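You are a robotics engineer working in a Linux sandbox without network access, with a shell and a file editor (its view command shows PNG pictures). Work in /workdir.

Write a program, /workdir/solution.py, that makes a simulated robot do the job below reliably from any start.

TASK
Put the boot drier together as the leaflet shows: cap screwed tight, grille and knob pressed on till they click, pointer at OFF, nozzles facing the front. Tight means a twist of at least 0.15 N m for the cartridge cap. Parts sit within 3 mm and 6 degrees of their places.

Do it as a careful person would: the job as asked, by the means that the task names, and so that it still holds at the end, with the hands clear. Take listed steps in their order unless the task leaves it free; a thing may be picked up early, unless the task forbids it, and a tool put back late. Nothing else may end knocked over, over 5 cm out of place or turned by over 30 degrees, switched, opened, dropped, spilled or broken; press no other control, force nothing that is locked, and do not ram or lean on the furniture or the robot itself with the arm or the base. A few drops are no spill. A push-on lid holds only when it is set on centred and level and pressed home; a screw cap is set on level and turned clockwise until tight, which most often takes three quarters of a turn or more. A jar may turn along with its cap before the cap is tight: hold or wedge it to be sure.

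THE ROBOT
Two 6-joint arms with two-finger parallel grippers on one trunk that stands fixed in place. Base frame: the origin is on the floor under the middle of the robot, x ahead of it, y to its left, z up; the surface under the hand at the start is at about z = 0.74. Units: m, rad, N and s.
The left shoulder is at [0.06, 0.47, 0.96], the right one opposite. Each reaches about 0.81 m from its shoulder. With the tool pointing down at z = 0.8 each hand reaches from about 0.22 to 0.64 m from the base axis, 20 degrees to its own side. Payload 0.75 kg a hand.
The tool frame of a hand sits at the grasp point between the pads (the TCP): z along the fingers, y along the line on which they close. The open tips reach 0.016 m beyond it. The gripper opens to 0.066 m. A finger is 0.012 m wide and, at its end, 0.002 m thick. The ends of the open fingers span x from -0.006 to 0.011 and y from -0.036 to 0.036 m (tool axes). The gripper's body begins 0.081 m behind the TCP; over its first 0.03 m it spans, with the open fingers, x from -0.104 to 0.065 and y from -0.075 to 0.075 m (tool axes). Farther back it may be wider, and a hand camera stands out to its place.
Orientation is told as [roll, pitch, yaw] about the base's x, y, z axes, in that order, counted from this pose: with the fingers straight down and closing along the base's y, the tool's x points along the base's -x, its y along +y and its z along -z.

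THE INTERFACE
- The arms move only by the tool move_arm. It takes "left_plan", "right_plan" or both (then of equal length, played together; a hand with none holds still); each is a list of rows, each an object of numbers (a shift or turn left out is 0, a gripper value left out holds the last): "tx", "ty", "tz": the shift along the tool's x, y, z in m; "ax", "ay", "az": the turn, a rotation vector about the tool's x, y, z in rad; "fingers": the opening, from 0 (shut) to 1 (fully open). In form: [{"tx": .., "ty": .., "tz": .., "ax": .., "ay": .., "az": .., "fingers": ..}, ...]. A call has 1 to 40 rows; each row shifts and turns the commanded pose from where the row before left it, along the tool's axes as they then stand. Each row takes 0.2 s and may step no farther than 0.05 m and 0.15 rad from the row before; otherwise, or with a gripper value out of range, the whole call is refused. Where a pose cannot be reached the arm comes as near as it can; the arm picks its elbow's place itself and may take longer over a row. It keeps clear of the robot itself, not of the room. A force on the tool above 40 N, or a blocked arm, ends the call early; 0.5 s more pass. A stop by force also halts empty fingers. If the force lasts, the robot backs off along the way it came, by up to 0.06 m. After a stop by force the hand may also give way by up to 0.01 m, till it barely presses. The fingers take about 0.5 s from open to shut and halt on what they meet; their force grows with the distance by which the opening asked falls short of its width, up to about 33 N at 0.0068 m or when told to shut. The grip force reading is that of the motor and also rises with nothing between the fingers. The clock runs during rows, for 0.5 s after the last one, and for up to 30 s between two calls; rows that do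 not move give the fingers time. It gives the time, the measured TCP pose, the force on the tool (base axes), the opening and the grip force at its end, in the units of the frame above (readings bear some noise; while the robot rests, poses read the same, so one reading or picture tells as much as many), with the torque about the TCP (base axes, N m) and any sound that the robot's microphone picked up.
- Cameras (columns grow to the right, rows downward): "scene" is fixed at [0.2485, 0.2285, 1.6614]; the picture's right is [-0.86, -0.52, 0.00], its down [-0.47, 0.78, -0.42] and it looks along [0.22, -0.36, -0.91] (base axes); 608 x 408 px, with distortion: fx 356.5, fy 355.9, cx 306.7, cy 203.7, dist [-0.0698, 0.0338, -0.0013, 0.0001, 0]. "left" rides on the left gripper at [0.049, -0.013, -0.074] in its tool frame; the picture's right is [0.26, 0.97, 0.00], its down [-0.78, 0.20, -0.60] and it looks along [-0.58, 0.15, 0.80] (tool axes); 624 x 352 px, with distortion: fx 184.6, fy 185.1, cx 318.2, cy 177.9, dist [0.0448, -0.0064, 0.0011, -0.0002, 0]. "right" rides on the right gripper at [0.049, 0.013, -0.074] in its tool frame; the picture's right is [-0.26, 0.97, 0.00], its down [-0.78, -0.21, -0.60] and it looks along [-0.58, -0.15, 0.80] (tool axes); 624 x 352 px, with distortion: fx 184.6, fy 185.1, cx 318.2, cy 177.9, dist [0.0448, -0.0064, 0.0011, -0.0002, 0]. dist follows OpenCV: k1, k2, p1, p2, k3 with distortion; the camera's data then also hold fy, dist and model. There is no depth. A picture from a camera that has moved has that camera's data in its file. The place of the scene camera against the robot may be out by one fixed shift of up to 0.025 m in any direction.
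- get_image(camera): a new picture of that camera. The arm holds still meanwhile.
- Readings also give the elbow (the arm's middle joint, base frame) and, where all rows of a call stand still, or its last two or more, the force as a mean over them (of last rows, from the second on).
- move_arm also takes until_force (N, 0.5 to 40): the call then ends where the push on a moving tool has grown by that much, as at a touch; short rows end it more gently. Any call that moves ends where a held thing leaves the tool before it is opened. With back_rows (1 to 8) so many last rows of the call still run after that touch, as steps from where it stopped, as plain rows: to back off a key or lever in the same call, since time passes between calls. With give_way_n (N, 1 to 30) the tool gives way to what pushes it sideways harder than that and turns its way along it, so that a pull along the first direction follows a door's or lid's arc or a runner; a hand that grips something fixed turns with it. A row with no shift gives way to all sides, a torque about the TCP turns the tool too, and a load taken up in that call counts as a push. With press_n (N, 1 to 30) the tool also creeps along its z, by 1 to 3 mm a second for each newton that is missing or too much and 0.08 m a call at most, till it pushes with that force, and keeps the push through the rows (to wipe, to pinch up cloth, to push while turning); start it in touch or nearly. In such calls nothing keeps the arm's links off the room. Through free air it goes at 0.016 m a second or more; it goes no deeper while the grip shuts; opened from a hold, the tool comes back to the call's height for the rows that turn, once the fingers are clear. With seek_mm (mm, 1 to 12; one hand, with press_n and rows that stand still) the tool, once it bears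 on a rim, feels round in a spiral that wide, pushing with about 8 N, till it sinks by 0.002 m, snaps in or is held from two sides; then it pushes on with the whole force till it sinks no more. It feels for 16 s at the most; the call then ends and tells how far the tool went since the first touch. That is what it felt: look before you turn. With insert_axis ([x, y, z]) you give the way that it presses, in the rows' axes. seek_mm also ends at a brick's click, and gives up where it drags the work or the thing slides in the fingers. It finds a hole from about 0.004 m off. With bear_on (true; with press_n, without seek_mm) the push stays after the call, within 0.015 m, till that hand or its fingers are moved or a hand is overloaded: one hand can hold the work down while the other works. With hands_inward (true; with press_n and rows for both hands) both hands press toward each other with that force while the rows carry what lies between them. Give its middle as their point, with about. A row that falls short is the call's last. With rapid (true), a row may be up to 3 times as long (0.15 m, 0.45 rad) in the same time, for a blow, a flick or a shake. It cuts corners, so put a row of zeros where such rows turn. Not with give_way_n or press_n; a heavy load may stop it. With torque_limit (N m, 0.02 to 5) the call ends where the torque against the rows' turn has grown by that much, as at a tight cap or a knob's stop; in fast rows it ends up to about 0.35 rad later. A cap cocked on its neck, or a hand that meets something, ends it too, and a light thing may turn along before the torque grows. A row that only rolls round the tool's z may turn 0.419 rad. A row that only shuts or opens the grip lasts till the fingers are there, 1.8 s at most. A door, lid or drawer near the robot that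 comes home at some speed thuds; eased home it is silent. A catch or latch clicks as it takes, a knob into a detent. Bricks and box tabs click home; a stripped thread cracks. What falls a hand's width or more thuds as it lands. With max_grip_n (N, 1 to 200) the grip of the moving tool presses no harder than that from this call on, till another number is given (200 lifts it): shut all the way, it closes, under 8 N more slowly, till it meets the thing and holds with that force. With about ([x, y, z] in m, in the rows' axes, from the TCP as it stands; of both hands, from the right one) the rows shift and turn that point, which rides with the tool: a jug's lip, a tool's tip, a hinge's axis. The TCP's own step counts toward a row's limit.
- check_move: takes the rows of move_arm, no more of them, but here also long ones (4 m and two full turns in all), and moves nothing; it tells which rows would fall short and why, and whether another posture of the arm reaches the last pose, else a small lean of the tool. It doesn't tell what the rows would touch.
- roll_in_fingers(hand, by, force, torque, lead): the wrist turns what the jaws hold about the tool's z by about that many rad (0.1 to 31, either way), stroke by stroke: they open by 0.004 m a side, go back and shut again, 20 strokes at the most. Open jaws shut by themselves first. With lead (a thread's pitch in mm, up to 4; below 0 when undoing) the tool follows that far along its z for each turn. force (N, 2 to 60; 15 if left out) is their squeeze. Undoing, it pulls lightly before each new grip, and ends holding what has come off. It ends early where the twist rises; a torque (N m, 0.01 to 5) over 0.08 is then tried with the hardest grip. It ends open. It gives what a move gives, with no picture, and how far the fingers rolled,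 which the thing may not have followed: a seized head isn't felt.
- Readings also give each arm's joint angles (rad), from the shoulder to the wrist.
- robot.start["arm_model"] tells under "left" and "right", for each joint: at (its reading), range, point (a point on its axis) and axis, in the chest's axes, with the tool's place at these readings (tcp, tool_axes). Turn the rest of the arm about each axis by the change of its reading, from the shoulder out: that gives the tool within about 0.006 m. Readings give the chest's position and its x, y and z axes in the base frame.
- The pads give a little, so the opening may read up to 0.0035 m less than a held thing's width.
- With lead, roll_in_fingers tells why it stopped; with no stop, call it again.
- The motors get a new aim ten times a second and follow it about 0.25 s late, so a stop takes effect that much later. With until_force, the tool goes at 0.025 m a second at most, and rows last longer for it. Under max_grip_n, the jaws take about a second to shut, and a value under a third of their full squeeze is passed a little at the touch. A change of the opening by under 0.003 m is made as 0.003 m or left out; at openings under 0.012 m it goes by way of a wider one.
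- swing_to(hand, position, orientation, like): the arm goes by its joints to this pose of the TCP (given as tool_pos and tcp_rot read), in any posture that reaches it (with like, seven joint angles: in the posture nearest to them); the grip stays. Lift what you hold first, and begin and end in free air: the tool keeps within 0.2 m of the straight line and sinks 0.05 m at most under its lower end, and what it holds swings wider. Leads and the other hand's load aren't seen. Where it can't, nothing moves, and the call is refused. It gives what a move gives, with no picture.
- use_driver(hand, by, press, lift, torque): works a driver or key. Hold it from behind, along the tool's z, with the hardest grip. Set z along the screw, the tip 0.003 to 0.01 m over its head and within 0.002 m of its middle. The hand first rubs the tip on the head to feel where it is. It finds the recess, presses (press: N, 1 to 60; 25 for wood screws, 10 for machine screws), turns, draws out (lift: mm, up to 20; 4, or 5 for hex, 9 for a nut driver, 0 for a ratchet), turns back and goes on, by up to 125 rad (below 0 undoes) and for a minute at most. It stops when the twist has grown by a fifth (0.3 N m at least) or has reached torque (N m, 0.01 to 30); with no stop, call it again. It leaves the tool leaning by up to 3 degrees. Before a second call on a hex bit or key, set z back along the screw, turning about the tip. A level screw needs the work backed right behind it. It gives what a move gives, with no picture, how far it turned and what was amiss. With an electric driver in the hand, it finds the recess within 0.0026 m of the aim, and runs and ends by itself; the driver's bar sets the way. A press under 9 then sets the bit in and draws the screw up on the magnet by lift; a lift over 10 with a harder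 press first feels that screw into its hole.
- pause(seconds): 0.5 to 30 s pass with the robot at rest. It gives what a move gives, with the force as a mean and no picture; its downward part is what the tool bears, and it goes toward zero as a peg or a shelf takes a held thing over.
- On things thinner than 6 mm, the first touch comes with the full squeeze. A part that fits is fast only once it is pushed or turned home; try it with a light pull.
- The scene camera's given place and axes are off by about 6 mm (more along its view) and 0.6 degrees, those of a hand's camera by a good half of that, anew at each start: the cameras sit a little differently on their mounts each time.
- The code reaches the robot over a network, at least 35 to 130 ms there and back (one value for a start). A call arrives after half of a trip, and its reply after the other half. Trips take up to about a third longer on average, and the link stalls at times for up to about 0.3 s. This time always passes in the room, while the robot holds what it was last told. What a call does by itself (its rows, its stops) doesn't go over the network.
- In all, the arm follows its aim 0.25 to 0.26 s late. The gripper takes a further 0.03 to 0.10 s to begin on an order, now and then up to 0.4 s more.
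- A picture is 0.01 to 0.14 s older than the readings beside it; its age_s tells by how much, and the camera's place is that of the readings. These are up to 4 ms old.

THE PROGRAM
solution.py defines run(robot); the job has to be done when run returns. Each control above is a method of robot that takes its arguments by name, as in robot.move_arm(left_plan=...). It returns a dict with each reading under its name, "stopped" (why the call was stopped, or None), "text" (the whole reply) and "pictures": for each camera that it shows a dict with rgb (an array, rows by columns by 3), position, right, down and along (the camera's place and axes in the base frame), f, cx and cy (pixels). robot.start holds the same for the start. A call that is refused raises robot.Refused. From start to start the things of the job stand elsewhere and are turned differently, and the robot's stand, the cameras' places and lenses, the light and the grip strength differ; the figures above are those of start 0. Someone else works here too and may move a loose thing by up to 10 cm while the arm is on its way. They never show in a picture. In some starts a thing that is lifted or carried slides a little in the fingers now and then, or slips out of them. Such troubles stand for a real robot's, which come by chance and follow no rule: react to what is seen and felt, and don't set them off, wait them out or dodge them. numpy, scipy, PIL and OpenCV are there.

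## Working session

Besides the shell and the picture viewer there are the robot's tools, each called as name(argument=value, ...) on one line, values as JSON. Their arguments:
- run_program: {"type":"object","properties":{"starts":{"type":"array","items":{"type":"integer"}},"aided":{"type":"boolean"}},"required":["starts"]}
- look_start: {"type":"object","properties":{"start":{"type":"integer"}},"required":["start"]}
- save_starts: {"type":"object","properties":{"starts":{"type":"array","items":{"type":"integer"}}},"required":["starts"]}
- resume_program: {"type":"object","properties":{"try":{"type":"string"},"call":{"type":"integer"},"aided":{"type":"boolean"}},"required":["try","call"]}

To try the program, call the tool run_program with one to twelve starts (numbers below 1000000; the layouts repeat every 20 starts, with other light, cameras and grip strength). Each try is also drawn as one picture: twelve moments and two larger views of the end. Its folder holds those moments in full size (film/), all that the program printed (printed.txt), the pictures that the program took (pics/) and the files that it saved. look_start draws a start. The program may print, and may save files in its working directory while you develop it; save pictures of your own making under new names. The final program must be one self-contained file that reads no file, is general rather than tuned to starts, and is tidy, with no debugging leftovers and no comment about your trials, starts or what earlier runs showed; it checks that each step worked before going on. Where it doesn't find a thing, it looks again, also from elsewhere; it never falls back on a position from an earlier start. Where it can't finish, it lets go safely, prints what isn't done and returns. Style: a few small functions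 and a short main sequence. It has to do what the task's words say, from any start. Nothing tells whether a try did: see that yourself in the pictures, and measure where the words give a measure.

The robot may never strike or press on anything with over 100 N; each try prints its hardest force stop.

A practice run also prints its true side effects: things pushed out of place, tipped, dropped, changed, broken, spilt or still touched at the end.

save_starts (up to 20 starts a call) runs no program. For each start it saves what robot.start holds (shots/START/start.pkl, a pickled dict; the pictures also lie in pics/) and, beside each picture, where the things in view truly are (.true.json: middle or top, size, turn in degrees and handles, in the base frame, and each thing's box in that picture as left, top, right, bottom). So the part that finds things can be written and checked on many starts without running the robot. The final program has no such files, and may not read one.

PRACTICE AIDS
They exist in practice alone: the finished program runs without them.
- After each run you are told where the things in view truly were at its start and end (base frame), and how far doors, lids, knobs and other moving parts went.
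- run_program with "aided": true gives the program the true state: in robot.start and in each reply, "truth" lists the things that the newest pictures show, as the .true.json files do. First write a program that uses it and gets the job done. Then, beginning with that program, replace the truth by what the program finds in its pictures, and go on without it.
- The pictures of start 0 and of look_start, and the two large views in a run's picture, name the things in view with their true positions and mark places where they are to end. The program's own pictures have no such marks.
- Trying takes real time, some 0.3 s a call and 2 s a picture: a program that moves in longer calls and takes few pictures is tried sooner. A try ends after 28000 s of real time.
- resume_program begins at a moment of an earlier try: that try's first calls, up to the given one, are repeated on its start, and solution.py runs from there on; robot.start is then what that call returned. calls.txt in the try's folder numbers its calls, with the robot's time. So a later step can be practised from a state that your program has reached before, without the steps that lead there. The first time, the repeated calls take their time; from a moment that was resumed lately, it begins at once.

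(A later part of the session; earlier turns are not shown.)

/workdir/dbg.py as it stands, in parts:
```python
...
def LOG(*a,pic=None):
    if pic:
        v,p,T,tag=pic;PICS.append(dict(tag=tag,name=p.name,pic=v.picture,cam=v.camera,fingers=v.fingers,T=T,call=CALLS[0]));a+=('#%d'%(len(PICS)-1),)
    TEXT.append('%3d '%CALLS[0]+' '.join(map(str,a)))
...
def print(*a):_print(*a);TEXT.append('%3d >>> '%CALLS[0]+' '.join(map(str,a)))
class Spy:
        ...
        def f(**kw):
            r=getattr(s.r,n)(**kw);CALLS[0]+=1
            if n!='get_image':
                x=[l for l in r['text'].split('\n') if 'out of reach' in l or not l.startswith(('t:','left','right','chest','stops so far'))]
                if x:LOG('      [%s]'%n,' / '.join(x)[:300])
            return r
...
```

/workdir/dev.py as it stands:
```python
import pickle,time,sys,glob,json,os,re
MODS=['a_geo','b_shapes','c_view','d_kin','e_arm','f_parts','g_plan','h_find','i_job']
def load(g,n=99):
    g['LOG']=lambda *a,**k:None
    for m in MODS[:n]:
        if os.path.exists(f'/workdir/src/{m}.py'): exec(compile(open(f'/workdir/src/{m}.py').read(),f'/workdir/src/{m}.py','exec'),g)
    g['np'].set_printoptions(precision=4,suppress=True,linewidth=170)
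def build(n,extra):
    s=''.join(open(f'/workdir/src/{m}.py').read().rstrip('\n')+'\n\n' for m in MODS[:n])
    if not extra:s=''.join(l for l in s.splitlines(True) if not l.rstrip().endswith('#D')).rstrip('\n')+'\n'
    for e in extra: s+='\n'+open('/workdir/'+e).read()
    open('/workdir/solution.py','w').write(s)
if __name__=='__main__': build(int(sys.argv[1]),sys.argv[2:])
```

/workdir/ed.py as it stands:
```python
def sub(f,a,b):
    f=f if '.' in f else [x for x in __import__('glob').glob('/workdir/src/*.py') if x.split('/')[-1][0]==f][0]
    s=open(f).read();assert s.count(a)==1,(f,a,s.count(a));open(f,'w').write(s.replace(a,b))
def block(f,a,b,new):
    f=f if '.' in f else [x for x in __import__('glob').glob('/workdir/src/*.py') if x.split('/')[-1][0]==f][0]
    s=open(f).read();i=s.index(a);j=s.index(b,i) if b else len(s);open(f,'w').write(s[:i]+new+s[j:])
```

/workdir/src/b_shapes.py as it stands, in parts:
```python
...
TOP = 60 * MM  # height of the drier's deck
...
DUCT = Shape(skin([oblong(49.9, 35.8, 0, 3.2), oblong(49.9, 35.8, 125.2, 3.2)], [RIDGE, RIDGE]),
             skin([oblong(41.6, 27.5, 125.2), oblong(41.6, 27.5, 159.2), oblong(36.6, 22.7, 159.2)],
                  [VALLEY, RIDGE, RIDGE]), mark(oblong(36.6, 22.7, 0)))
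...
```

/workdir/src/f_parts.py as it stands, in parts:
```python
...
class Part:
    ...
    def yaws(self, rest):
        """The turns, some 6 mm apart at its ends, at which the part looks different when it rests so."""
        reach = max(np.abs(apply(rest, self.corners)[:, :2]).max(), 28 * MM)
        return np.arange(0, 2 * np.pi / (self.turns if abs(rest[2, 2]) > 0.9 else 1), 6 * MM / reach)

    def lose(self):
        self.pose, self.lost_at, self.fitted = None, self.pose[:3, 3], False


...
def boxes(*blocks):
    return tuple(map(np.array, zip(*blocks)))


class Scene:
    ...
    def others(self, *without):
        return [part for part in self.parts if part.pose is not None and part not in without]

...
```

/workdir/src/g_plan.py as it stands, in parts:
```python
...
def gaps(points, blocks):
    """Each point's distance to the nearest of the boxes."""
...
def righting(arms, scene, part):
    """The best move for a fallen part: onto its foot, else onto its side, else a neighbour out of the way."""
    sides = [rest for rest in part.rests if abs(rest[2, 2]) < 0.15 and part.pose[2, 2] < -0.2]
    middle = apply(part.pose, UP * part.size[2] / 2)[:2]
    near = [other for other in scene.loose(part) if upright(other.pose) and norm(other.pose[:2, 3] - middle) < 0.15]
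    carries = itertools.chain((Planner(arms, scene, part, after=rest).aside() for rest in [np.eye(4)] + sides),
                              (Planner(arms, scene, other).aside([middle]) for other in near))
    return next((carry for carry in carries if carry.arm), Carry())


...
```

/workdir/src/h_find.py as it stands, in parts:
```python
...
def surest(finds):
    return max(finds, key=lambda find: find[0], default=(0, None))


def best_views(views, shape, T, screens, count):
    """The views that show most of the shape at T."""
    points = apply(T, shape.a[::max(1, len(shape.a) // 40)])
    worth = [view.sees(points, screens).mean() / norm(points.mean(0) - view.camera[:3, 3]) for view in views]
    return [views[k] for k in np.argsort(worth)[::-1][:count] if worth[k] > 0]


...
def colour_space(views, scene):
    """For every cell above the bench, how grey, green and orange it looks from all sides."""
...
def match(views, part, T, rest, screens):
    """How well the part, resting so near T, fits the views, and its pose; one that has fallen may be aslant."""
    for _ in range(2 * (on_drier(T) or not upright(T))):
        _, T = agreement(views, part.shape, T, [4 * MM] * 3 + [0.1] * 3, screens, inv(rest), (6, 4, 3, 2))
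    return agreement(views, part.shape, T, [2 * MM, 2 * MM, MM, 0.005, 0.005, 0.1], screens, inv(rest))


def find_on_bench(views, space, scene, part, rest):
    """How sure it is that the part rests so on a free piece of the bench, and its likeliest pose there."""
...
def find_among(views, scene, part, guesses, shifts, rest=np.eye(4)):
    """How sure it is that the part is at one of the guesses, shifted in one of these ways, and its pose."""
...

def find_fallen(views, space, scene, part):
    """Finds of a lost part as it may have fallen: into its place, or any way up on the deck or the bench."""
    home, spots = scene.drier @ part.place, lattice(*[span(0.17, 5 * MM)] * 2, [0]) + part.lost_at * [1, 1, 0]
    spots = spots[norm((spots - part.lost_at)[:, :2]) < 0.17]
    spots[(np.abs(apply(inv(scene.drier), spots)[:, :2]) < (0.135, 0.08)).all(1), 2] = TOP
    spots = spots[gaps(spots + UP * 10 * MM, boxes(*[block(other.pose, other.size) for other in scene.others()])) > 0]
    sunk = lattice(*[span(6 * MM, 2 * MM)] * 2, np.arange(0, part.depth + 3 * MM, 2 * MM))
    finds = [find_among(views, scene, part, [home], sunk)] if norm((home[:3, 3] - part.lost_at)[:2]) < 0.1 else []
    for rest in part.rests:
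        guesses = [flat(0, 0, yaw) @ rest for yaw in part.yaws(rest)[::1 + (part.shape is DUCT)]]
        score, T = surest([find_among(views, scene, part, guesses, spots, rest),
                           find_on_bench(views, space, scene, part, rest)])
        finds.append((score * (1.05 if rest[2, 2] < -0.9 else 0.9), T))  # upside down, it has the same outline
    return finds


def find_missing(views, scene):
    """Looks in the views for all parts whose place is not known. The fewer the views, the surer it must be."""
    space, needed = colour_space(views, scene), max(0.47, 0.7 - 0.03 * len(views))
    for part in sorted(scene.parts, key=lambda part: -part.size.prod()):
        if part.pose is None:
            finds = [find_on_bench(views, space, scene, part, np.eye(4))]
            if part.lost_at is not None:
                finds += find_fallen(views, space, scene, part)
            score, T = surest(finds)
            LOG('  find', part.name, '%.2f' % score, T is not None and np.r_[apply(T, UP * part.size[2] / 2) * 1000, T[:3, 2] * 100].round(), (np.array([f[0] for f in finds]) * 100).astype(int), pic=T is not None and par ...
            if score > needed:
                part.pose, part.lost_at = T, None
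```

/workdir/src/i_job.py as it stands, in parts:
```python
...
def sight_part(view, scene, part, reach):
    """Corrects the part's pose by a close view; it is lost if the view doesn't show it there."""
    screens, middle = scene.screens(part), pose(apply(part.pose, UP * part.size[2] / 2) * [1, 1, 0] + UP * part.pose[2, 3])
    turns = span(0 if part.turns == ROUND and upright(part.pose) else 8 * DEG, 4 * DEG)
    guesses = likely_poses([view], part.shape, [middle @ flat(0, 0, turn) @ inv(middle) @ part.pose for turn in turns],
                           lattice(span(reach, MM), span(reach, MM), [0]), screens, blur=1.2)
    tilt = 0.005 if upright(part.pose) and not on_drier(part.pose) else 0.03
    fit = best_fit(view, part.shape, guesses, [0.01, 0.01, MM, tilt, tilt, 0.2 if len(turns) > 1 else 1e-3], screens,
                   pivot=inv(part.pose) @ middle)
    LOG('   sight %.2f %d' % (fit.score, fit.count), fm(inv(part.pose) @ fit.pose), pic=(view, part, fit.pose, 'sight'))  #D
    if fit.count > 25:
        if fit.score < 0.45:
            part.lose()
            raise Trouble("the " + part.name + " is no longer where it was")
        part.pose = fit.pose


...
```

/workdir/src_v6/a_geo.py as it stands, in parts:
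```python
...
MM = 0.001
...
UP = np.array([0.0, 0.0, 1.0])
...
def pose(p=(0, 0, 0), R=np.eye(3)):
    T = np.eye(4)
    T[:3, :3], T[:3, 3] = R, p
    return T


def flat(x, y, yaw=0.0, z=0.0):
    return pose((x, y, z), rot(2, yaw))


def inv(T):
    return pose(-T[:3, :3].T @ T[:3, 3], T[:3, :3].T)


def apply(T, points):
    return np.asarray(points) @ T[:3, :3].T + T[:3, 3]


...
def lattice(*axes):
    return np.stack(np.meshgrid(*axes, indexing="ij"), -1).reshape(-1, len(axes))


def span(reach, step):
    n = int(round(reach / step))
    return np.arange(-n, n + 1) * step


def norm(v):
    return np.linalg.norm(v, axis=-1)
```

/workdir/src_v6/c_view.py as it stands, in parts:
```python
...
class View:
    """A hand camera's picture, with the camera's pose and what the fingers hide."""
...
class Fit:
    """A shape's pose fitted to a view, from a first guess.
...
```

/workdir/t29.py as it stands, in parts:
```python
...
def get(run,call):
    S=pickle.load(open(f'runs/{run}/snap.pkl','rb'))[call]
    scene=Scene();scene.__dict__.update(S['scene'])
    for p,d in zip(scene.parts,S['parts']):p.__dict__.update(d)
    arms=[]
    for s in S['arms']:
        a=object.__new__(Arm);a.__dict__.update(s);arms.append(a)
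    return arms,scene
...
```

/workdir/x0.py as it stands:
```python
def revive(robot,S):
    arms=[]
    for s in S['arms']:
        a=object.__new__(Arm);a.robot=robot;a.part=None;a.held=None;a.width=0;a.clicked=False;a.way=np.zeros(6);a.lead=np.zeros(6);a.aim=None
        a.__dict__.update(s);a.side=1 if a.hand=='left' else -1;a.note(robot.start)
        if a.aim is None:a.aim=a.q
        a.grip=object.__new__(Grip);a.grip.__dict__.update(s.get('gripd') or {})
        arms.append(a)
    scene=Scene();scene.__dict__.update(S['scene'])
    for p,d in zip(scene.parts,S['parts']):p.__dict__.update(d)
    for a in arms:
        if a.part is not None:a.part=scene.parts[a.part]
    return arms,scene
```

run_program(starts=[182,183,184,185,186,187,188,189])

```text
start 182: the program ran to its end; ended at 558 s after 266 calls; force stops 0; side effects: none; picture: runs/032_start182/film.png
truly, at the start (base frame, m): boot drier base middle [0.362, -0.017, 0.775], turned -90.0 degrees; pleated air filter middle [0.501, 0.029, 0.75], turned -121.0 degrees; scent cartridge middle [0.489, 0.247, 0.765], turned 166.0 degrees; drip catcher middle [0.318, -0.225, 0.749], turned -92.0 degrees; air duct middle [0.509, 0.148, 0.819], turned -87.0 degrees; shoe nozzle middle [0.428, 0.176, 0.774], turned -116.0 degrees; air duct middle [0.478, -0.326, 0.819], turned 53.0 degrees; shoe nozzle middle [0.394, -0.248, 0.774], turned -75.0 degrees; duct brace middle [0.235, 0.035, 0.747], turned -93.0 degrees; filter grille middle [0.325, 0.205, 0.747], turned -99.0 degrees; cartridge cap middle [0.4, 0.243, 0.753], turned -90.0 degrees; timer knob middle [0.203, -0.23, 0.75], turned 74.0 degrees; leaflet middle [0.634, -0.035, 0.88], turned -90.0 degrees; suede brush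 middle [0.318, -0.415, 0.749], turned -90.0 degrees; spare laces middle [0.395, -0.415, 0.748], turned -90.0 degrees; blue lace strap middle [0.365, 0.337, 0.757], turned -90.0 degrees
truly, at the end (base frame, m): boot drier base middle [0.362, -0.017, 0.775], turned -90.0 degrees; pleated air filter middle [0.402, -0.017, 0.799], turned -90.0 degrees; drip catcher middle [0.322, -0.017, 0.802], turned 91.0 degrees; air duct middle [0.241, 0.259, 0.82], turned -68.0 degrees; shoe nozzle middle [0.428, 0.176, 0.774], turned -116.0 degrees; air duct middle [0.478, -0.326, 0.819], turned 53.0 degrees; shoe nozzle middle [0.394, -0.248, 0.774], turned -75.0 degrees; duct brace middle [0.235, 0.035, 0.747], turned -93.0 degrees; filter grille middle [0.402, -0.017, 0.808], turned -90.0 degrees; cartridge cap middle [0.321, 0.08, 0.814], turned -115.0 degrees; timer knob middle [0.198, -0.206, 0.755], turned 143.0 degrees; tongue of the washed left trainer middle [0.362, 0.452, 0.828], turned to -0.0 degrees (shut 0.0, open 50.0); red polish tin middle [0.235, -0.415, 0.748], turned -90.0 degrees; green lace strap middle [0.245, 0.337, 0.757], turned -90.0 degrees; white lace strap middle [0.285, 0.337, 0.757], turned -90.0 degrees; suede brush middle [0.318, -0.415, 0.749], turned -90.0 degrees
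truly, parts that move: tongue of the washed left trainer turns from 0 (shut) to 50 (open) degrees: -0 at the start, -0 to -0 on the way, -0 at the end; brown box left front ear turns from 90 (shut) to 0 (open) degrees: -0 at the start, -0 to -0 on the way, -0 at the end
SABOTAGE grille row 10
Trying again: the grille is not in the fingers
SABOTAGE knob row 5
Trying again: the knob is not in the fingers
Stopped: there is no way to get the knob to its place
calls 265 real 777 s cpu 112 MB 298
Not done: knob, air duct, air duct, brace, shoe nozzle, shoe nozzle

start 183: the program ran to its end; ended at 945 s after 447 calls; force stops 1, the hardest at 40 N; side effects: none; picture: runs/032_start183/film.png
truly, at the start (base frame, m): boot drier base middle [0.428, 0.002, 0.775], turned -90.0 degrees; pleated air filter middle [0.259, 0.228, 0.75], turned -76.0 degrees; scent cartridge middle [0.258, 0.311, 0.765], turned 112.0 degrees; drip catcher middle [0.367, -0.223, 0.749], turned -84.0 degrees; air duct middle [0.561, 0.059, 0.819], turned 94.0 degrees; shoe nozzle middle [0.513, 0.197, 0.774], turned -104.0 degrees; air duct middle [0.553, -0.045, 0.819], turned 15.0 degrees; shoe nozzle middle [0.448, -0.201, 0.774], turned 70.0 degrees; duct brace middle [0.293, 0.028, 0.747], turned -96.0 degrees; filter grille middle [0.357, 0.196, 0.747], turned -103.0 degrees; cartridge cap middle [0.393, 0.279, 0.753], turned -100.0 degrees; timer knob middle [0.267, -0.201, 0.75], turned -153.0 degrees; white lace strap middle [0.335, 0.387, 0.757], turned -90.0 degrees; red lace strap middle [0.375, 0.387, 0.757], turned -90.0 degrees; green lace strap middle [0.295, 0.387, 0.757], turned -90.0 degrees; blue lace strap middle [0.415, 0.387, 0.757], turned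 -90.0 degrees
truly, at the end (base frame, m): boot drier base middle [0.428, 0.002, 0.775], turned -90.0 degrees; pleated air filter middle [0.469, 0.001, 0.799], turned 90.0 degrees; drip catcher middle [0.388, 0.002, 0.802], turned -90.0 degrees; air duct middle [0.469, 0.081, 0.853], turned -90.0 degrees; shoe nozzle middle [0.467, 0.081, 0.947], turned -90.0 degrees; air duct middle [0.468, -0.079, 0.853], turned 90.0 degrees; shoe nozzle middle [0.466, -0.078, 0.947], turned -90.0 degrees; duct brace middle [0.469, 0.001, 0.906], turned -90.0 degrees; filter grille middle [0.468, 0.002, 0.808], turned 89.0 degrees; cartridge cap middle [0.389, 0.099, 0.814], turned -94.0 degrees; timer knob middle [0.384, -0.095, 0.811], turned -89.0 degrees; tongue of the washed left trainer middle [0.412, 0.502, 0.828], turned to -0.0 degrees (shut 0.0, open 50.0); green lace strap middle [0.295, 0.387, 0.757], turned -90.0 degrees; white lace strap middle [0.335, 0.387, 0.757], turned -90.0 degrees; red polish tin middle [0.285, -0.365, 0.748], turned -90.0 degrees; red lace strap middle [0.375, 0.387, 0.757], turned -90.0 degrees
truly, parts that move: tongue of the washed left trainer turns from 0 (shut) to 50 (open) degrees: -0 at the start, -0 to -0 on the way, -0 at the end; brown box left front ear turns from 90 (shut) to 0 (open) degrees: -0 at the start, -0 to -0 on the way, -0 at the end
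SABOTAGE filter row 7
Trying again: the filter is not in the fingers
SABOTAGE air duct row 8
Trying again: the air duct is not in the fingers
Trying again: the shoe nozzle is no longer where it was
calls 444 real 1617 s cpu 596 MB 306
The boot drier is put together.

start 184: the program ran to its end; ended at 652 s after 301 calls; force stops 0; side effects: none; picture: runs/032_start184/film.png
truly, at the start (base frame, m): boot drier base middle [0.415, 0.015, 0.775], turned -90.0 degrees; pleated air filter middle [0.552, 0.066, 0.75], turned 164.0 degrees; scent cartridge middle [0.289, 0.215, 0.765], turned -141.0 degrees; drip catcher middle [0.37, -0.237, 0.749], turned -71.0 degrees; air duct middle [0.55, 0.242, 0.819], turned -83.0 degrees; shoe nozzle middle [0.473, 0.215, 0.774], turned 166.0 degrees; air duct middle [0.518, -0.25, 0.819], turned 171.0 degrees; shoe nozzle middle [0.525, -0.167, 0.774], turned 148.0 degrees; duct brace middle [0.264, 0.034, 0.747], turned -86.0 degrees; filter grille middle [0.37, 0.253, 0.747], turned -100.0 degrees; cartridge cap middle [0.458, 0.295, 0.753], turned -92.0 degrees; timer knob middle [0.269, -0.192, 0.75], turned -173.0 degrees; red polish tin middle [0.285, -0.365, 0.748], turned -90.0 degrees; suede brush middle [0.368, -0.365, 0.749], turned -90.0 degrees; spare laces middle [0.445, -0.365, 0.748], turned -90.0 degrees; white lace strap middle [0.335, 0.387, 0.757], turned -90.0 degrees
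truly, at the end (base frame, m): boot drier base middle [0.415, 0.015, 0.775], turned -90.0 degrees; pleated air filter middle [0.454, 0.015, 0.799], turned 90.0 degrees; drip catcher middle [0.375, 0.016, 0.802], turned 90.0 degrees; air duct middle [0.537, 0.135, 0.758], turned -144.0 degrees; shoe nozzle middle [0.434, 0.293, 0.774], turned -90.0 degrees; air duct middle [0.518, -0.25, 0.819], turned 171.0 degrees; shoe nozzle middle [0.525, -0.167, 0.774], turned 148.0 degrees; duct brace middle [0.264, 0.034, 0.747], turned -86.0 degrees; filter grille middle [0.455, 0.015, 0.808], turned -90.0 degrees; cartridge cap middle [0.375, 0.112, 0.814], turned 105.0 degrees; timer knob middle [0.371, -0.082, 0.811], turned -88.0 degrees; tongue of the washed left trainer middle [0.412, 0.502, 0.828], turned to -0.0 degrees (shut 0.0, open 50.0); green lace strap middle [0.295, 0.387, 0.757], turned -90.0 degrees; white lace strap middle [0.335, 0.387, 0.757], turned -90.0 degrees; red lace strap middle [0.375, 0.387, 0.757], turned -90.0 degrees; red polish tin middle [0.285, -0.365, 0.748], turned -90.0 degrees
truly, parts that move: tongue of the washed left trainer turns from 0 (shut) to 50 (open) degrees: -0 at the start, -0 to -0 on the way, -0 at the end; brown box left front ear turns from 90 (shut) to 0 (open) degrees: -0 at the start, -0 to -0 on the way, -0 at the end
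SABOTAGE grille row 10
Trying again: the grille is not in the fingers
SABOTAGE air duct row 5
Trying again: the air duct is not in the fingers
Stopped: there is no way to get the air duct to its place
calls 300 real 966 s cpu 177 MB 302
Not done: air duct, air duct, brace, shoe nozzle, shoe nozzle

start 185: the program ran to its end; ended at 815 s after 440 calls; force stops 0; side effects: none; picture: runs/032_start185/film.png
truly, at the start (base frame, m): boot drier base middle [0.412, -0.001, 0.775], turned -87.0 degrees; pleated air filter middle [0.295, 0.224, 0.75], turned -82.0 degrees; scent cartridge middle [0.228, 0.195, 0.765], turned 17.0 degrees; drip catcher middle [0.364, -0.233, 0.749], turned -90.0 degrees; air duct middle [0.557, -0.121, 0.819], turned -175.0 degrees; shoe nozzle middle [0.45, 0.216, 0.774], turned -85.0 degrees; air duct middle [0.547, 0.106, 0.819], turned 97.0 degrees; shoe nozzle middle [0.443, -0.196, 0.774], turned -67.0 degrees; duct brace middle [0.277, 0.041, 0.747], turned -94.0 degrees; filter grille middle [0.375, 0.231, 0.747], turned -83.0 degrees; cartridge cap middle [0.465, 0.29, 0.753], turned -81.0 degrees; timer knob middle [0.292, -0.21, 0.75], turned -157.0 degrees; suede brush middle [0.368, -0.365, 0.749], turned -90.0 degrees; spare laces middle [0.445, -0.365, 0.748], turned -90.0 degrees; red polish tin middle [0.285, -0.365, 0.748], turned -90.0 degrees; red lace strap middle [0.375, 0.387, 0.757], turned -90.0 degrees
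truly, at the end (base frame, m): boot drier base middle [0.412, 0.0, 0.775], turned -87.0 degrees; pleated air filter middle [0.452, 0.001, 0.799], turned 92.0 degrees; drip catcher middle [0.372, -0.002, 0.802], turned -87.0 degrees; air duct middle [0.456, -0.078, 0.853], turned -87.0 degrees; shoe nozzle middle [0.445, 0.082, 0.947], turned -88.0 degrees; air duct middle [0.448, 0.082, 0.853], turned 93.0 degrees; shoe nozzle middle [0.453, -0.077, 0.947], turned -87.0 degrees; duct brace middle [0.452, 0.003, 0.906], turned 92.0 degrees; filter grille middle [0.452, 0.002, 0.808], turned -88.0 degrees; cartridge cap middle [0.367, 0.095, 0.814], turned -84.0 degrees; timer knob middle [0.373, -0.099, 0.811], turned -87.0 degrees; tongue of the washed left trainer middle [0.411, 0.502, 0.828], turned to -0.0 degrees (shut 0.0, open 50.0); green lace strap middle [0.295, 0.387, 0.757], turned -90.0 degrees; white lace strap middle [0.335, 0.387, 0.757], turned -90.0 degrees; red polish tin middle [0.285, -0.365, 0.748], turned -90.0 degrees; red lace strap middle [0.375, 0.387, 0.757], turned -90.0 degrees
truly, parts that move: tongue of the washed left trainer turns from 0 (shut) to 50 (open) degrees: -0 at the start, -0 to -0 on the way, -0 at the end; brown box left front ear turns from 90 (shut) to 0 (open) degrees: -0 at the start, -0 to -0 on the way, -0 at the end; brown box left side turns from 90 (shut) to 0 (open) degrees: 0 at the start, 0 to 0 on the way, 0 at the end
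Trying again: the filter is no longer where it was
SABOTAGE filter row 6
Trying again: the filter is not in the fingers
SABOTAGE knob row 9
Trying again: the knob is not in the fingers
Trying again: the knob doesn't sit right for pressing
calls 437 real 1117 s cpu 115 MB 306
The boot drier is put together.

start 186: the program ran to its end; ended at 268 s after 130 calls; force stops 0; side effects: none; picture: runs/032_start186/film.png
truly, at the start (base frame, m): boot drier base middle [0.368, 0.021, 0.775], turned -88.0 degrees; pleated air filter middle [0.214, 0.171, 0.75], turned -77.0 degrees; scent cartridge middle [0.504, 0.063, 0.765], turned 41.0 degrees; drip catcher middle [0.339, -0.224, 0.749], turned -89.0 degrees; air duct middle [0.303, 0.299, 0.819], turned 75.0 degrees; shoe nozzle middle [0.466, 0.21, 0.774], turned 174.0 degrees; air duct middle [0.507, -0.099, 0.819], turned 77.0 degrees; shoe nozzle middle [0.425, -0.199, 0.774], turned 53.0 degrees; duct brace middle [0.215, -0.007, 0.747], turned -95.0 degrees; filter grille middle [0.325, 0.211, 0.747], turned -175.0 degrees; cartridge cap middle [0.379, 0.289, 0.753], turned 12.0 degrees; timer knob middle [0.264, -0.157, 0.75], turned 84.0 degrees; spare laces middle [0.395, -0.365, 0.748], turned -90.0 degrees; suede brush middle [0.318, -0.365, 0.749], turned -90.0 degrees; suede eraser middle [0.472, -0.365, 0.748], turned -90.0 degrees; red polish tin middle [0.235, -0.365, 0.748], turned -90.0 degrees
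truly, at the end (base frame, m): boot drier base middle [0.368, 0.021, 0.775], turned -88.0 degrees; pleated air filter middle [0.251, 0.229, 0.75], turned -78.0 degrees; scent cartridge middle [0.506, 0.054, 0.765], turned 38.0 degrees; drip catcher middle [0.339, -0.224, 0.749], turned -89.0 degrees; air duct middle [0.42, 0.263, 0.82], turned -65.0 degrees; shoe nozzle middle [0.466, 0.21, 0.774], turned 174.0 degrees; air duct middle [0.507, -0.099, 0.819], turned 77.0 degrees; shoe nozzle middle [0.425, -0.199, 0.774], turned 53.0 degrees; duct brace middle [0.215, -0.007, 0.747], turned -95.0 degrees; filter grille middle [0.476, 0.303, 0.747], turned -178.0 degrees; cartridge cap middle [0.505, 0.125, 0.753], turned -121.0 degrees; timer knob middle [0.264, -0.157, 0.75], turned 84.0 degrees; tongue of the washed left trainer middle [0.361, 0.502, 0.828], turned to -0.0 degrees (shut 0.0, open 50.0); green lace strap middle [0.245, 0.387, 0.757], turned -90.0 degrees; white lace strap middle [0.285, 0.387, 0.757], turned -90.0 degrees; red lace strap middle [0.325, 0.387, 0.757], turned -90.0 degrees
truly, parts that move: tongue of the washed left trainer turns from 0 (shut) to 50 (open) degrees: -0 at the start, -0 to -0 on the way, -0 at the end
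Trying again: the filter is no longer where it was
SABOTAGE grille row 6
Trying again: the grille is not in the fingers
Stopped: there is no way to get the filter to its place
calls 129 real 411 s cpu 76 MB 304
Not done: filter, grille, cartridge, cap, drip catcher, knob, air duct, air duct, brace, shoe nozzle, shoe nozzle

start 187: the program ran to its end; ended at 1117 s after 501 calls; force stops 0; side effects: none; picture: runs/032_start187/film.png
truly, at the start (base frame, m): boot drier base middle [0.464, -0.069, 0.775], turned -91.0 degrees; pleated air filter middle [0.32, 0.122, 0.75], turned -87.0 degrees; scent cartridge middle [0.558, 0.134, 0.765], turned 87.0 degrees; drip catcher middle [0.408, -0.304, 0.749], turned -97.0 degrees; air duct middle [0.601, 0.04, 0.819], turned 72.0 degrees; shoe nozzle middle [0.497, 0.113, 0.774], turned -111.0 degrees; air duct middle [0.589, -0.344, 0.819], turned 115.0 degrees; shoe nozzle middle [0.497, -0.312, 0.774], turned -56.0 degrees; duct brace middle [0.313, -0.115, 0.747], turned -82.0 degrees; filter grille middle [0.405, 0.137, 0.747], turned -106.0 degrees; cartridge cap middle [0.488, 0.188, 0.753], turned -77.0 degrees; timer knob middle [0.324, -0.289, 0.75], turned -137.0 degrees; red polish tin middle [0.335, -0.465, 0.748], turned -90.0 degrees; suede brush middle [0.418, -0.465, 0.749], turned -90.0 degrees; green lace strap middle [0.345, 0.287, 0.757], turned -90.0 degrees; white lace strap middle [0.385, 0.287, 0.757], turned -90.0 degrees
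truly, at the end (base frame, m): boot drier base middle [0.462, -0.07, 0.775], turned -91.0 degrees; pleated air filter middle [0.502, -0.071, 0.799], turned -91.0 degrees; drip catcher middle [0.422, -0.07, 0.802], turned -91.0 degrees; air duct middle [0.503, 0.01, 0.853], turned 89.0 degrees; shoe nozzle middle [0.5, 0.01, 0.947], turned -91.0 degrees; air duct middle [0.502, -0.15, 0.853], turned -91.0 degrees; shoe nozzle middle [0.499, -0.15, 0.947], turned -90.0 degrees; duct brace middle [0.503, -0.07, 0.906], turned 89.0 degrees; filter grille middle [0.502, -0.07, 0.808], turned -91.0 degrees; cartridge cap middle [0.423, 0.027, 0.814], turned -53.0 degrees; timer knob middle [0.417, -0.167, 0.811], turned -91.0 degrees; tongue of the washed left trainer middle [0.462, 0.402, 0.828], turned to -0.0 degrees (shut 0.0, open 50.0); red polish tin middle [0.335, -0.465, 0.748], turned -90.0 degrees; green lace strap middle [0.345, 0.287, 0.757], turned -90.0 degrees; white lace strap middle [0.385, 0.287, 0.757], turned -90.0 degrees; suede brush middle [0.418, -0.465, 0.749], turned -90.0 degrees
truly, parts that move: brown box left front ear turns from 90 (shut) to 0 (open) degrees: -0 at the start, -0 to -0 on the way, -0 at the end; tongue of the washed left trainer turns from 0 (shut) to 50 (open) degrees: -0 at the start, -0 to -0 on the way, -0 at the end; brown box left side turns from 90 (shut) to 0 (open) degrees: 0 at the start, 0 to 0 on the way, 0 at the end; brown box left back ear turns from 90 (shut) to 0 (open) degrees: 0 at the start, 0 to 0 on the way, 0 at the end; brown box left lid wing turns from 90 (shut) to 0 (open) degrees: 0 at the start, 0 to 0 on the way, 0 at the end
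SABOTAGE grille row 5
Trying again: the grille is not in the fingers
SABOTAGE knob row 6
Trying again: the knob is not in the fingers
calls 498 real 1479 s cpu 212 MB 310
The boot drier is put together.

start 188: the program ran to its end; ended at 513 s after 230 calls; force stops 0; side effects: none; picture: runs/032_start188/film.png
truly, at the start (base frame, m): boot drier base middle [0.365, -0.035, 0.775], turned -90.0 degrees; pleated air filter middle [0.209, 0.204, 0.75], turned -101.0 degrees; scent cartridge middle [0.545, 0.235, 0.765], turned 107.0 degrees; drip catcher middle [0.322, -0.239, 0.749], turned 130.0 degrees; air duct middle [0.503, -0.08, 0.819], turned 164.0 degrees; shoe nozzle middle [0.466, 0.153, 0.774], turned 92.0 degrees; air duct middle [0.495, -0.206, 0.819], turned -166.0 degrees; shoe nozzle middle [0.421, -0.256, 0.774], turned -22.0 degrees; duct brace middle [0.206, -0.059, 0.747], turned -91.0 degrees; filter grille middle [0.325, 0.194, 0.747], turned -90.0 degrees; cartridge cap middle [0.409, 0.235, 0.753], turned -76.0 degrees; timer knob middle [0.203, -0.258, 0.75], turned -133.0 degrees; white lace strap middle [0.285, 0.337, 0.757], turned -90.0 degrees; green lace strap middle [0.245, 0.337, 0.757], turned -90.0 degrees; red lace strap middle [0.325, 0.337, 0.757], turned -90.0 degrees; blue lace strap middle [0.365, 0.337, 0.757], turned -90.0 degrees
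truly, at the end (base frame, m): boot drier base middle [0.365, -0.035, 0.775], turned -90.0 degrees; pleated air filter middle [0.405, -0.035, 0.799], turned 90.0 degrees; drip catcher middle [0.256, -0.228, 0.749], turned 131.0 degrees; air duct middle [0.503, -0.08, 0.819], turned 164.0 degrees; shoe nozzle middle [0.466, 0.153, 0.774], turned 92.0 degrees; air duct middle [0.495, -0.206, 0.819], turned -166.0 degrees; shoe nozzle middle [0.421, -0.256, 0.774], turned -22.0 degrees; duct brace middle [0.206, -0.059, 0.747], turned -91.0 degrees; filter grille middle [0.405, -0.035, 0.808], turned -90.0 degrees; cartridge cap middle [0.325, 0.062, 0.814], turned -72.0 degrees; timer knob middle [0.374, -0.273, 0.755], turned -145.0 degrees; tongue of the washed left trainer middle [0.362, 0.452, 0.828], turned to -0.0 degrees (shut 0.0, open 50.0); red polish tin middle [0.235, -0.415, 0.748], turned -90.0 degrees; green lace strap middle [0.245, 0.337, 0.757], turned -90.0 degrees; white lace strap middle [0.285, 0.337, 0.757], turned -90.0 degrees; suede brush middle [0.318, -0.415, 0.749], turned -90.0 degrees
truly, parts that move: tongue of the washed left trainer turns from 0 (shut) to 50 (open) degrees: -0 at the start, -0 to -0 on the way, -0 at the end; brown box left front ear turns from 90 (shut) to 0 (open) degrees: -0 at the start, -0 to -0 on the way, -0 at the end
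SABOTAGE grille row 7
Trying again: the grille is not in the fingers
Trying again: the drip catcher is no longer where it was
SABOTAGE knob row 10
Trying again: the knob is not in the fingers
Stopped: there is no way to get the drip catcher to its place
calls 229 real 699 s cpu 106 MB 301
Not done: drip catcher, knob, air duct, air duct, brace, shoe nozzle, shoe nozzle

start 189: the program ran to its end; ended at 202 s after 86 calls; force stops 0; side effects: none; picture: runs/032_start189/film.png
truly, at the start (base frame, m): boot drier base middle [0.462, 0.07, 0.775], turned -91.0 degrees; pleated air filter middle [0.336, 0.29, 0.75], turned -90.0 degrees; scent cartridge middle [0.588, 0.16, 0.765], turned -48.0 degrees; drip catcher middle [0.4, -0.22, 0.749], turned -16.0 degrees; air duct middle [0.596, 0.028, 0.819], turned 120.0 degrees; shoe nozzle middle [0.511, 0.272, 0.774], turned -130.0 degrees; air duct middle [0.562, -0.243, 0.819], turned -3.0 degrees; shoe nozzle middle [0.516, -0.115, 0.774], turned -51.0 degrees; duct brace middle [0.326, 0.04, 0.747], turned -84.0 degrees; filter grille middle [0.404, 0.279, 0.747], turned -96.0 degrees; cartridge cap middle [0.5, 0.343, 0.753], turned -90.0 degrees; timer knob middle [0.431, -0.127, 0.75], turned -43.0 degrees; red polish tin middle [0.335, -0.315, 0.748], turned -90.0 degrees; suede brush middle [0.418, -0.315, 0.749], turned -90.0 degrees; spare laces middle [0.495, -0.315, 0.748], turned -90.0 degrees; brown box left front ear middle [0.36, -0.417, 0.741], turned to -0.0 degrees (shut 90.0, open 0.0)
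truly, at the end (base frame, m): boot drier base middle [0.462, 0.07, 0.775], turned -91.0 degrees; pleated air filter middle [0.402, 0.279, 0.765], turned -18.0 degrees; scent cartridge middle [0.588, 0.16, 0.765], turned -48.0 degrees; drip catcher middle [0.4, -0.22, 0.749], turned -16.0 degrees; air duct middle [0.588, 0.346, 0.82], turned -136.0 degrees; shoe nozzle middle [0.511, 0.272, 0.774], turned -130.0 degrees; air duct middle [0.562, -0.243, 0.819], turned -3.0 degrees; shoe nozzle middle [0.516, -0.115, 0.774], turned -51.0 degrees; duct brace middle [0.326, 0.04, 0.747], turned -84.0 degrees; filter grille middle [0.403, 0.281, 0.747], turned -96.0 degrees; cartridge cap middle [0.5, 0.343, 0.753], turned -90.0 degrees; timer knob middle [0.431, -0.127, 0.75], turned -43.0 degrees; green lace strap middle [0.345, 0.437, 0.757], turned -90.0 degrees; tongue of the washed left trainer middle [0.462, 0.552, 0.828], turned to -0.0 degrees (shut 0.0, open 50.0); white lace strap middle [0.385, 0.437, 0.757], turned -90.0 degrees; brown box left front ear middle [0.36, -0.417, 0.741], turned to -0.0 degrees (shut 90.0, open 0.0)
truly, parts that move: brown box left front ear turns from 90 (shut) to 0 (open) degrees: -0 at the start, -0 to -0 on the way, -0 at the end; tongue of the washed left trainer turns from 0 (shut) to 50 (open) degrees: -0 at the start, -0 to -0 on the way, -0 at the end; brown box inner wall turns from 90 (shut) to 0 (open) degrees: 0 at the start, 0 to 0 on the way, 0 at the end
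SABOTAGE filter row 10
Trying again: the filter is not in the fingers
Stopped: there is no way to get the filter to its place
calls 83 real 279 s cpu 66 MB 307
Not done: filter, grille, cartridge, cap, drip catcher, knob, air duct, air duct, brace, shoe nozzle, shoe nozzle
```

```bash
cd /workdir; for r in 182 184 186 188 189; do echo "== $r"; grep -E ">>>|^ *[0-9]+ [a-z]|find" runs/032_start$r/log.txt | grep -v "^ *[0-9]* leaflet" | awk '$1>32' | cut -c1-170 | tail -14; done
```

```text
== 182
 80 grille left angle 0 w 51 h 8 aside 8 ahead 0 lean -8 open 66 cost 0.4 to [  0.   40.1  60.3 180. ]
 92 >>> SABOTAGE grille row 10
 94 >>> Trying again: the grille is not in the fingers
103   find grille 0.92 [-196.  -15.    8.    0.   -0.  100.] [91 82 40 51] #17
103 grille left angle 180 w 51 h 8 aside 0 ahead 0 lean 8 open 66 cost 1.0 to [  0.   40.1  60.3 180. ]
127 cartridge left angle 0 w 25 h 44 aside 0 ahead 0 lean 0 open 41 cost 0.0 to [-97. -40.  30.   0.]
150 cap left angle 45 w 42 h 17 aside -2 ahead 0 lean 0 open 58 cost 0.0 to [-97.  -40.   60.5   0. ]
205 drip catcher right angle 0 w 50 h 13 aside 12 ahead 0 lean -15 open 66 cost 0.6 to [  0.  -40.   53.5   0. ]
231 knob right angle 285 w 32 h 10 aside 0 ahead 0 lean -22 open 48 cost 0.7 to [ 97.2 -44.   61.    0. ]
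243 >>> SABOTAGE knob row 5
245 >>> Trying again: the knob is not in the fingers
256   find knob 0.52 [ 185. -162.    8.   -0.    2. -100.] [45 42 50 51] #51
265   find knob 0.55 [ 187. -164.   21.   79.  -62.   -5.] [40 40 54 50] #52
265 >>> Stopped: there is no way to get the knob to its place
== 184
 70 >>> SABOTAGE grille row 10
 72 >>> Trying again: the grille is not in the fingers
 81   find grille 0.90 [-180.  -16.    8.    0.   -0.  100.] [89 80 47 62] #11
 81 grille left angle 0 w 51 h 8 aside 0 ahead 0 lean -8 open 59 cost 4.7 to [  0.   40.1  60.3 180. ]
110 cartridge left angle 0 w 25 h 44 aside 0 ahead 0 lean -8 open 41 cost 0.1 to [-97. -40.  30.   0.]
133 cap left angle 180 w 42 h 17 aside -2 ahead 0 lean 0 open 58 cost 0.3 to [ -97.   -40.    60.5 -150. ]
190 drip catcher right angle 180 w 50 h 13 aside 0 ahead 0 lean 8 open 66 cost 0.1 to [  0.  -40.   53.5   0. ]
214 knob right angle 225 w 32 h 10 aside 0 ahead 0 lean -8 open 48 cost 0.1 to [ 97.2 -44.   61.    0. ]
254 air duct left angle 180 w 36 h 110 aside 0 ahead 0 lean 8 open 52 cost 0.1 to [-80.   40.1  34.  180. ]
267 >>> SABOTAGE air duct row 5
269 >>> Trying again: the air duct is not in the fingers
280   find air duct 0.68 [-121.  122.   19.   81.   58.    2.] [26 32 30 32 40 57 68 48 51 36 32 34 29 38 44 30 47] #55
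280 shoe nozzle left angle 90 w 44 h 51 aside 0 ahead 0 lean 0 open 60 cost 2.5 to [-280.   20.    0.    0.]
300 >>> Stopped: there is no way to get the air duct to its place
== 186
 37 >>> Trying again: the filter is no longer where it was
 46   find filter 0.73 [-214. -105.   -0.    2.  -19.  -98.] [72 65 46 73] #2
 46 grille left angle 0 w 51 h 8 aside 15 ahead 0 lean -8 open 66 cost 1.3 to [-280.  120.    0.    0.]
 58 >>> SABOTAGE grille row 6
 60 >>> Trying again: the grille is not in the fingers
 71   find grille 0.89 [-211.    1.    8.    0.    0.  100.] [89 80 48 57] #7
 71 grille left angle 0 w 51 h 8 aside 15 ahead 0 lean -15 open 59 cost 3.8 to [-280.  120.    0.   90.]
 90 cap left angle 60 w 42 h 17 aside -2 ahead 0 lean -15 open 58 cost 0.5 to [-100.  140.    0. -120.]
109 air duct left angle 0 w 28 h 140 aside 0 ahead 0 lean 0 open 43 cost 0.0 to [-240.    60.     0.    22.5]
129 >>> Stopped: there is no way to get the filter to its place
== 188
 71 >>> SABOTAGE grille row 7
 73 >>> Trying again: the grille is not in the fingers
 82   find grille 0.94 [-226.  -41.    8.    0.    0.  100.] [93 84 41 57] #11
 82 grille left angle 180 w 51 h 8 aside -8 ahead 0 lean 15 open 66 cost 0.7 to [  0.   40.1  60.3 180. ]
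108 cartridge left angle 0 w 25 h 44 aside 0 ahead 0 lean 0 open 41 cost 0.0 to [-97. -40.  30.   0.]
136 cap left angle 0 w 42 h 17 aside -2 ahead 0 lean 0 open 58 cost 0.0 to [-97.  -40.   60.5  15. ]
189 drip catcher right angle 0 w 50 h 13 aside 0 ahead 0 lean 0 open 66 cost 0.2 to [  0.  -40.   53.5 180. ]
197 >>> Trying again: the drip catcher is no longer where it was
206   find drip catcher 0.92 [ 193. -112.   -1.   -5.   -3. -100.] [70 67 35 91] #37
206 knob right angle 135 w 32 h 10 aside 0 ahead 0 lean -15 open 48 cost 0.6 to [ 280.   140.     0.  -157.5]
218 >>> SABOTAGE knob row 10
220 >>> Trying again: the knob is not in the fingers
229   find knob 0.62 [239.   9.  18. -81. -58.  -2.] [37 33 61 35] #42
229 >>> Stopped: there is no way to get the drip catcher to its place
== 189
 44 >>> SABOTAGE filter row 10
 46 >>> Trying again: the filter is not in the fingers
 55   find filter 0.42 [370.  34.  14.  13.   6. -99.] [35 33 39 41] #4
 64   find filter 0.54 [  79.  176.    9.    4.    3. -100.] [38 34 42 54] #5
 64 air duct left angle 0 w 36 h 110 aside 0 ahead 0 lean 35 open 52 cost 1.8 to [-280.  120.    0.  135.]
 83 >>> Stopped: there is no way to get the filter to its place
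```

View /workdir/runs/032_start186/film.png

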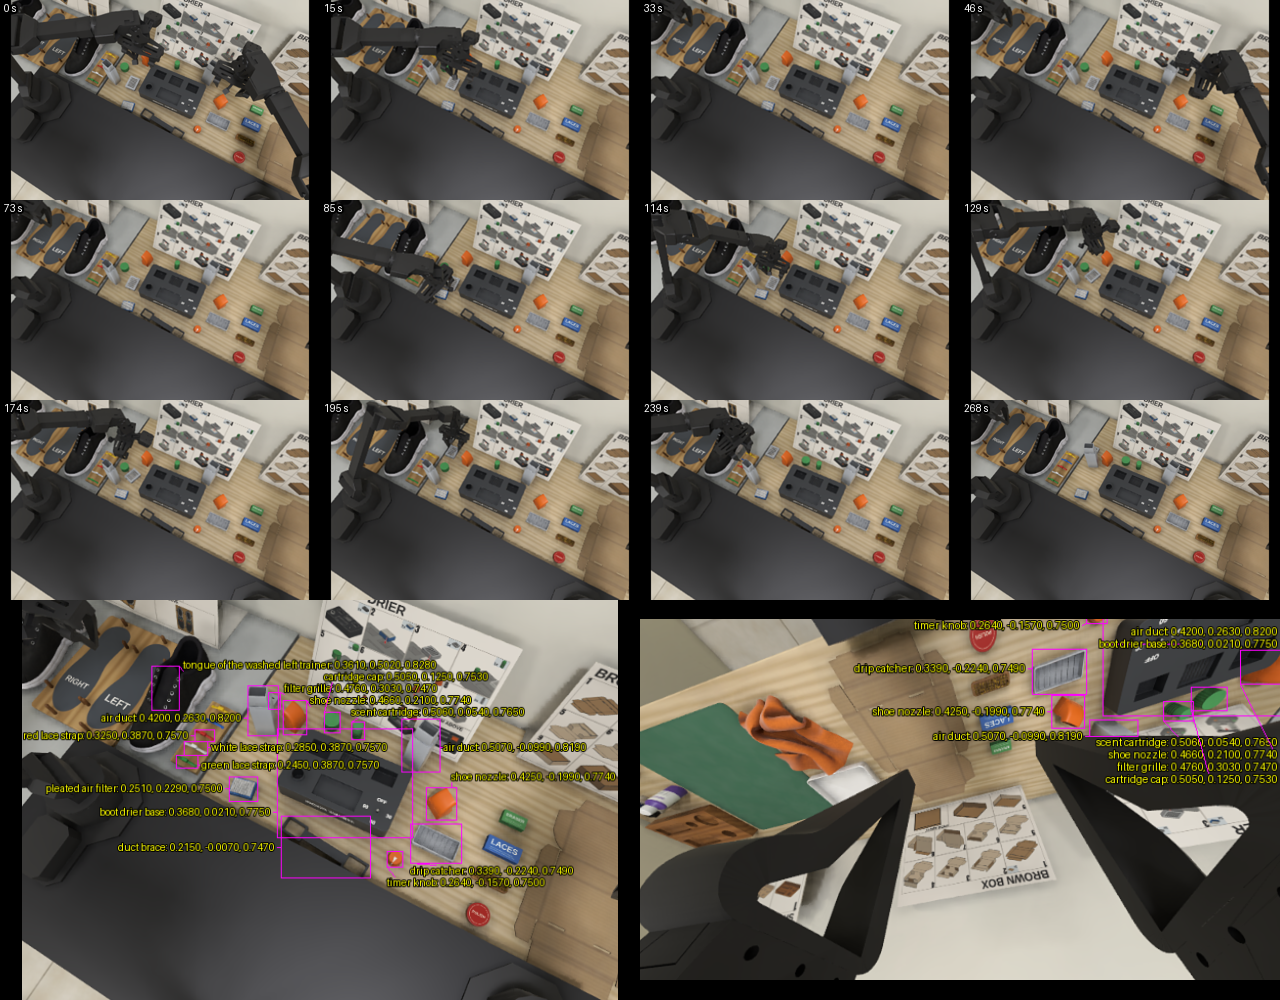

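```bash
cd /workdir; cp -r src src_v7; cat > e26.py <<'E'
from ed import *
sub('f','''    def lose(self):''','''    def middle(self, T):
        return apply(T, UP * self.size[2] / 2)

    def lose(self):''')
block('h','def find_fallen(',None,'''def find_fallen(views, space, scene, part):
    """Finds of a lost part as it may have fallen: into its place, or any way up on the deck or the bench."""
    home, spots = scene.drier @ part.place, lattice(*[span(0.17, 5 * MM)] * 2, [0]) + part.lost_at * [1, 1, 0]
    spots = spots[norm((spots - part.lost_at)[:, :2]) < 0.17]
    spots[(np.abs(apply(inv(scene.drier), spots)[:, :2]) < (0.135, 0.08)).all(1), 2] = TOP
    spots = spots[gaps(spots + UP * 10 * MM, boxes(*[block(other.pose, other.size) for other in scene.others()])) > 0]
    sunk = lattice(*[span(6 * MM, 2 * MM)] * 2, np.arange(0, part.depth + 3 * MM, 2 * MM))
    finds = [find_among(views, scene, part, [home], sunk)] if norm((home[:3, 3] - part.lost_at)[:2]) < 0.1 else []
    for rest in part.rests:
        guesses = [flat(0, 0, yaw) @ rest for yaw in part.yaws(rest)[::1 + (part.shape is DUCT)]]
        score, T = surest([find_among(views, scene, part, guesses, spots, rest),
                           find_on_bench(views, space, scene, part, rest)])
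        finds.append((0.9 * score, T))
    return finds


def best_way_up(views, scene, part, T, finds):
    """Of the finds at the place of T, the pose that accounts for the most edges."""
    def evidence(other):
        fits = [Fit(view, part.shape, other, [2 * MM] * 3 + [0.02] * 3, screens, (3, 2, 2)) for view in near]
        LOG('    way up', (other[:3, 2] * 100).round(), [(round(fit.score, 2), fit.count) for fit in fits])  #D
        return sum(fit.count * (fit.score - 0.4) for fit in fits)

    screens = scene.screens(part)
    near = best_views(views, part.shape, T, screens, 4)
    return max((other for score, other in finds if score and norm(part.middle(other) - part.middle(T)) < 15 * MM),
               key=evidence)


def find_missing(views, scene):
    """Looks in the views for all parts whose place is not known. The fewer the views, the surer it must be."""
    space, needed = colour_space(views, scene), max(0.47, 0.7 - 0.03 * len(views))
    for part in sorted(scene.parts, key=lambda part: -part.size.prod()):
        if part.pose is None:
            finds = [find_on_bench(views, space, scene, part, np.eye(4))]
            if part.lost_at is not None and (finds[0][0] < needed or part.lost_at[2] > 5 * MM):
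                finds += find_fallen(views, space, scene, part)
            score, T = surest(finds)
            if score > needed:
                part.pose, part.lost_at = best_way_up(views, scene, part, T, finds), None
            T = T if part.pose is None else part.pose  #D
            LOG('  find', part.name, '%.2f' % score, T is not None and np.r_[part.middle(T) * 1000, T[:3, 2] * 100].round(), (np.array([f[0] for f in finds]) * 100).astype(int), pic=T is not None and len(finds) > 1 and (views[-1], part, T, 'find'))  #D
''')
sub('g','middle = apply(part.pose, UP * part.size[2] / 2)[:2]','middle = part.middle(part.pose)[:2]')
sub('i','pose(apply(part.pose, UP * part.size[2] / 2) * [1, 1, 0] + UP * part.pose[2, 3])','pose(np.r_[part.middle(part.pose)[:2], part.pose[2, 3]])')
E
python3 e26.py
cat > t58.py <<'E'
# replay every first search after a trouble, forcing the full fallen search
from t29 import *
import t29,re
t29.__dict__['LOG']=lambda *a,**k:print('   ',*a) if 'way up' not in a[0] or VERB else 0
VERB='-v' in sys.argv;FORCE='-f' in sys.argv
for run in [a for a in sys.argv[1:] if a[0]!='-']:
    if not os.path.exists(f'runs/{run}/views.pkl'):continue
    V0=pickle.load(open(f'runs/{run}/views.pkl','rb'))
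    for l in open(f'runs/{run}/log.txt'):
        m=re.match(r' *(\d+) >>> Trying again: the (.*) (is no longer|is not in the fingers)',l)
        if not m:continue
        c0=int(m[1]);V=[d for d in V0 if c0<=d['call']<c0+22][:3]
        if not V:continue
        views=[View(d['pic'],d['cam'],d['fingers'],d['wood']) for d in V]
        arms,scene=get(run,V[0]['call']);P=[p for p in scene.parts if p.pose is None]
        if not P or P[0].name=='air duct' and 'fingers' in m[3]:continue
        for p in P:
            if FORCE and p.lost_at is not None and p.name!='air duct':p.lost_at[2]=max(p.lost_at[2],0.006)
        print(run,c0,len(V),m[3],end='');find_missing(views,scene);sys.stdout.flush()
E
export OMP_NUM_THREADS=1; (timeout 570 python3 t58.py -f $(cd runs; ls -d 032* 031*) > o1.txt 2>&1 & timeout 570 python3 t58.py -f $(cd runs; ls -d 030* 029* 028*) > o2.txt 2>&1; wait); cat o1.txt o2.txt | cut -c1-170
```

```text
031_start165 319 2 is no longer      find shoe nozzle 0.73 [270.  17.  35.   0.  -0. 100.] [72 65 46 41 49 46]
032_start182 245 3 is not in the fingers      find knob 0.51 [ 188. -164.   19.   77.  -64.   -6.] [45 42 50 44]
032_start189 46 3 is not in the fingers      find filter 0.39 [-196. -193.   29.   81.  -59.    1.] [35 33 39 35]
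028_start140 387 2 is no longer      find shoe nozzle 0.72 [-221.  160.   35.   -0.   -0.  100.] [71 64 33 27 39 46]
028_start147 82 2 is no longer      find grille 0.93 [-223. -118.    8.    0.   -0.  100.] [92 83 68 50]
029_start144 46 2 is not in the fingers      find filter 0.82 [-60. 143.  10.   0.  -0. 100.] [81 55 73 49 63]
029_start144 86 2 is not in the fingers      find grille 0.87 [-230.  -55.    7.    0.    0.  100.] [87 78 57 46]
029_start144 153 2 is not in the fingers      find cap 0.82 [-311.  -25.   15.   -0.   -0. -100.] [82 74 39 79]
029_start144 282 3 is no longer      find cap 0.47 [-98. -41.  83. -11.   2.  99.] [14 47 13 20 19]
029_start145 99 2 is not in the fingers      find cartridge 0.64 [-113.  -70.   86.    1.    0.  100.] [18  0 63 23 57]
029_start145 218 3 is not in the fingers      find knob 0.78 [ 113. -110.   13.   -0.   -4. -100.] [32  0 30 33 77]
029_start148 39 2 is no longer      find filter 0.75 [-164. -135.   10.   -0.   -0.  100.] [74 67 53 52]
029_start148 119 2 is not in the fingers      find cartridge 0.65 [-265.   97.   14.  -73.  -69.    0.] [30 27 64 27]
029_start149 46 2 is not in the fingers      find filter 0.76 [-171. -153.    8.   -1.   -2. -100.] [57 51 47 76]
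029_start149 140 2 is not in the fingers      find cap 0.78 [-302.  -49.   14.   -1.   -0. -100.] [78  0 70 38 76]
029_start149 328 2 is no longer      find cap 0.88 [-281. -139.   14.    1.   -1. -100.] [88 79 40 82]
029_start150 46 2 is not in the fingers      find filter 0.81 [-177. -127.   10.   -0.   -0.  100.] [80 72 56 61]
029_start150 86 2 is not in the fingers      find grille 0.75 [ -5. 202.  32.  98.  18. -10.] [60 51 54 74 48]
029_start150 132 2 is not in the fingers      find cartridge 0.36 [ -44.   17.   80.   -3.    4. -100.] [18  0 16 33 36]
029_start151 179 2 is not in the fingers      find drip catcher 0.82 [ 197.  -19.   -6.   -0.    1. -100.] [55 65 41 82]
029_start151 331 3 is no longer      find air duct 0.55 [-314.   22.   13.   17.  -98.   12.] [16 24 38 38 32 55 51 33 42 37 31 33 42 45 28 40]
```

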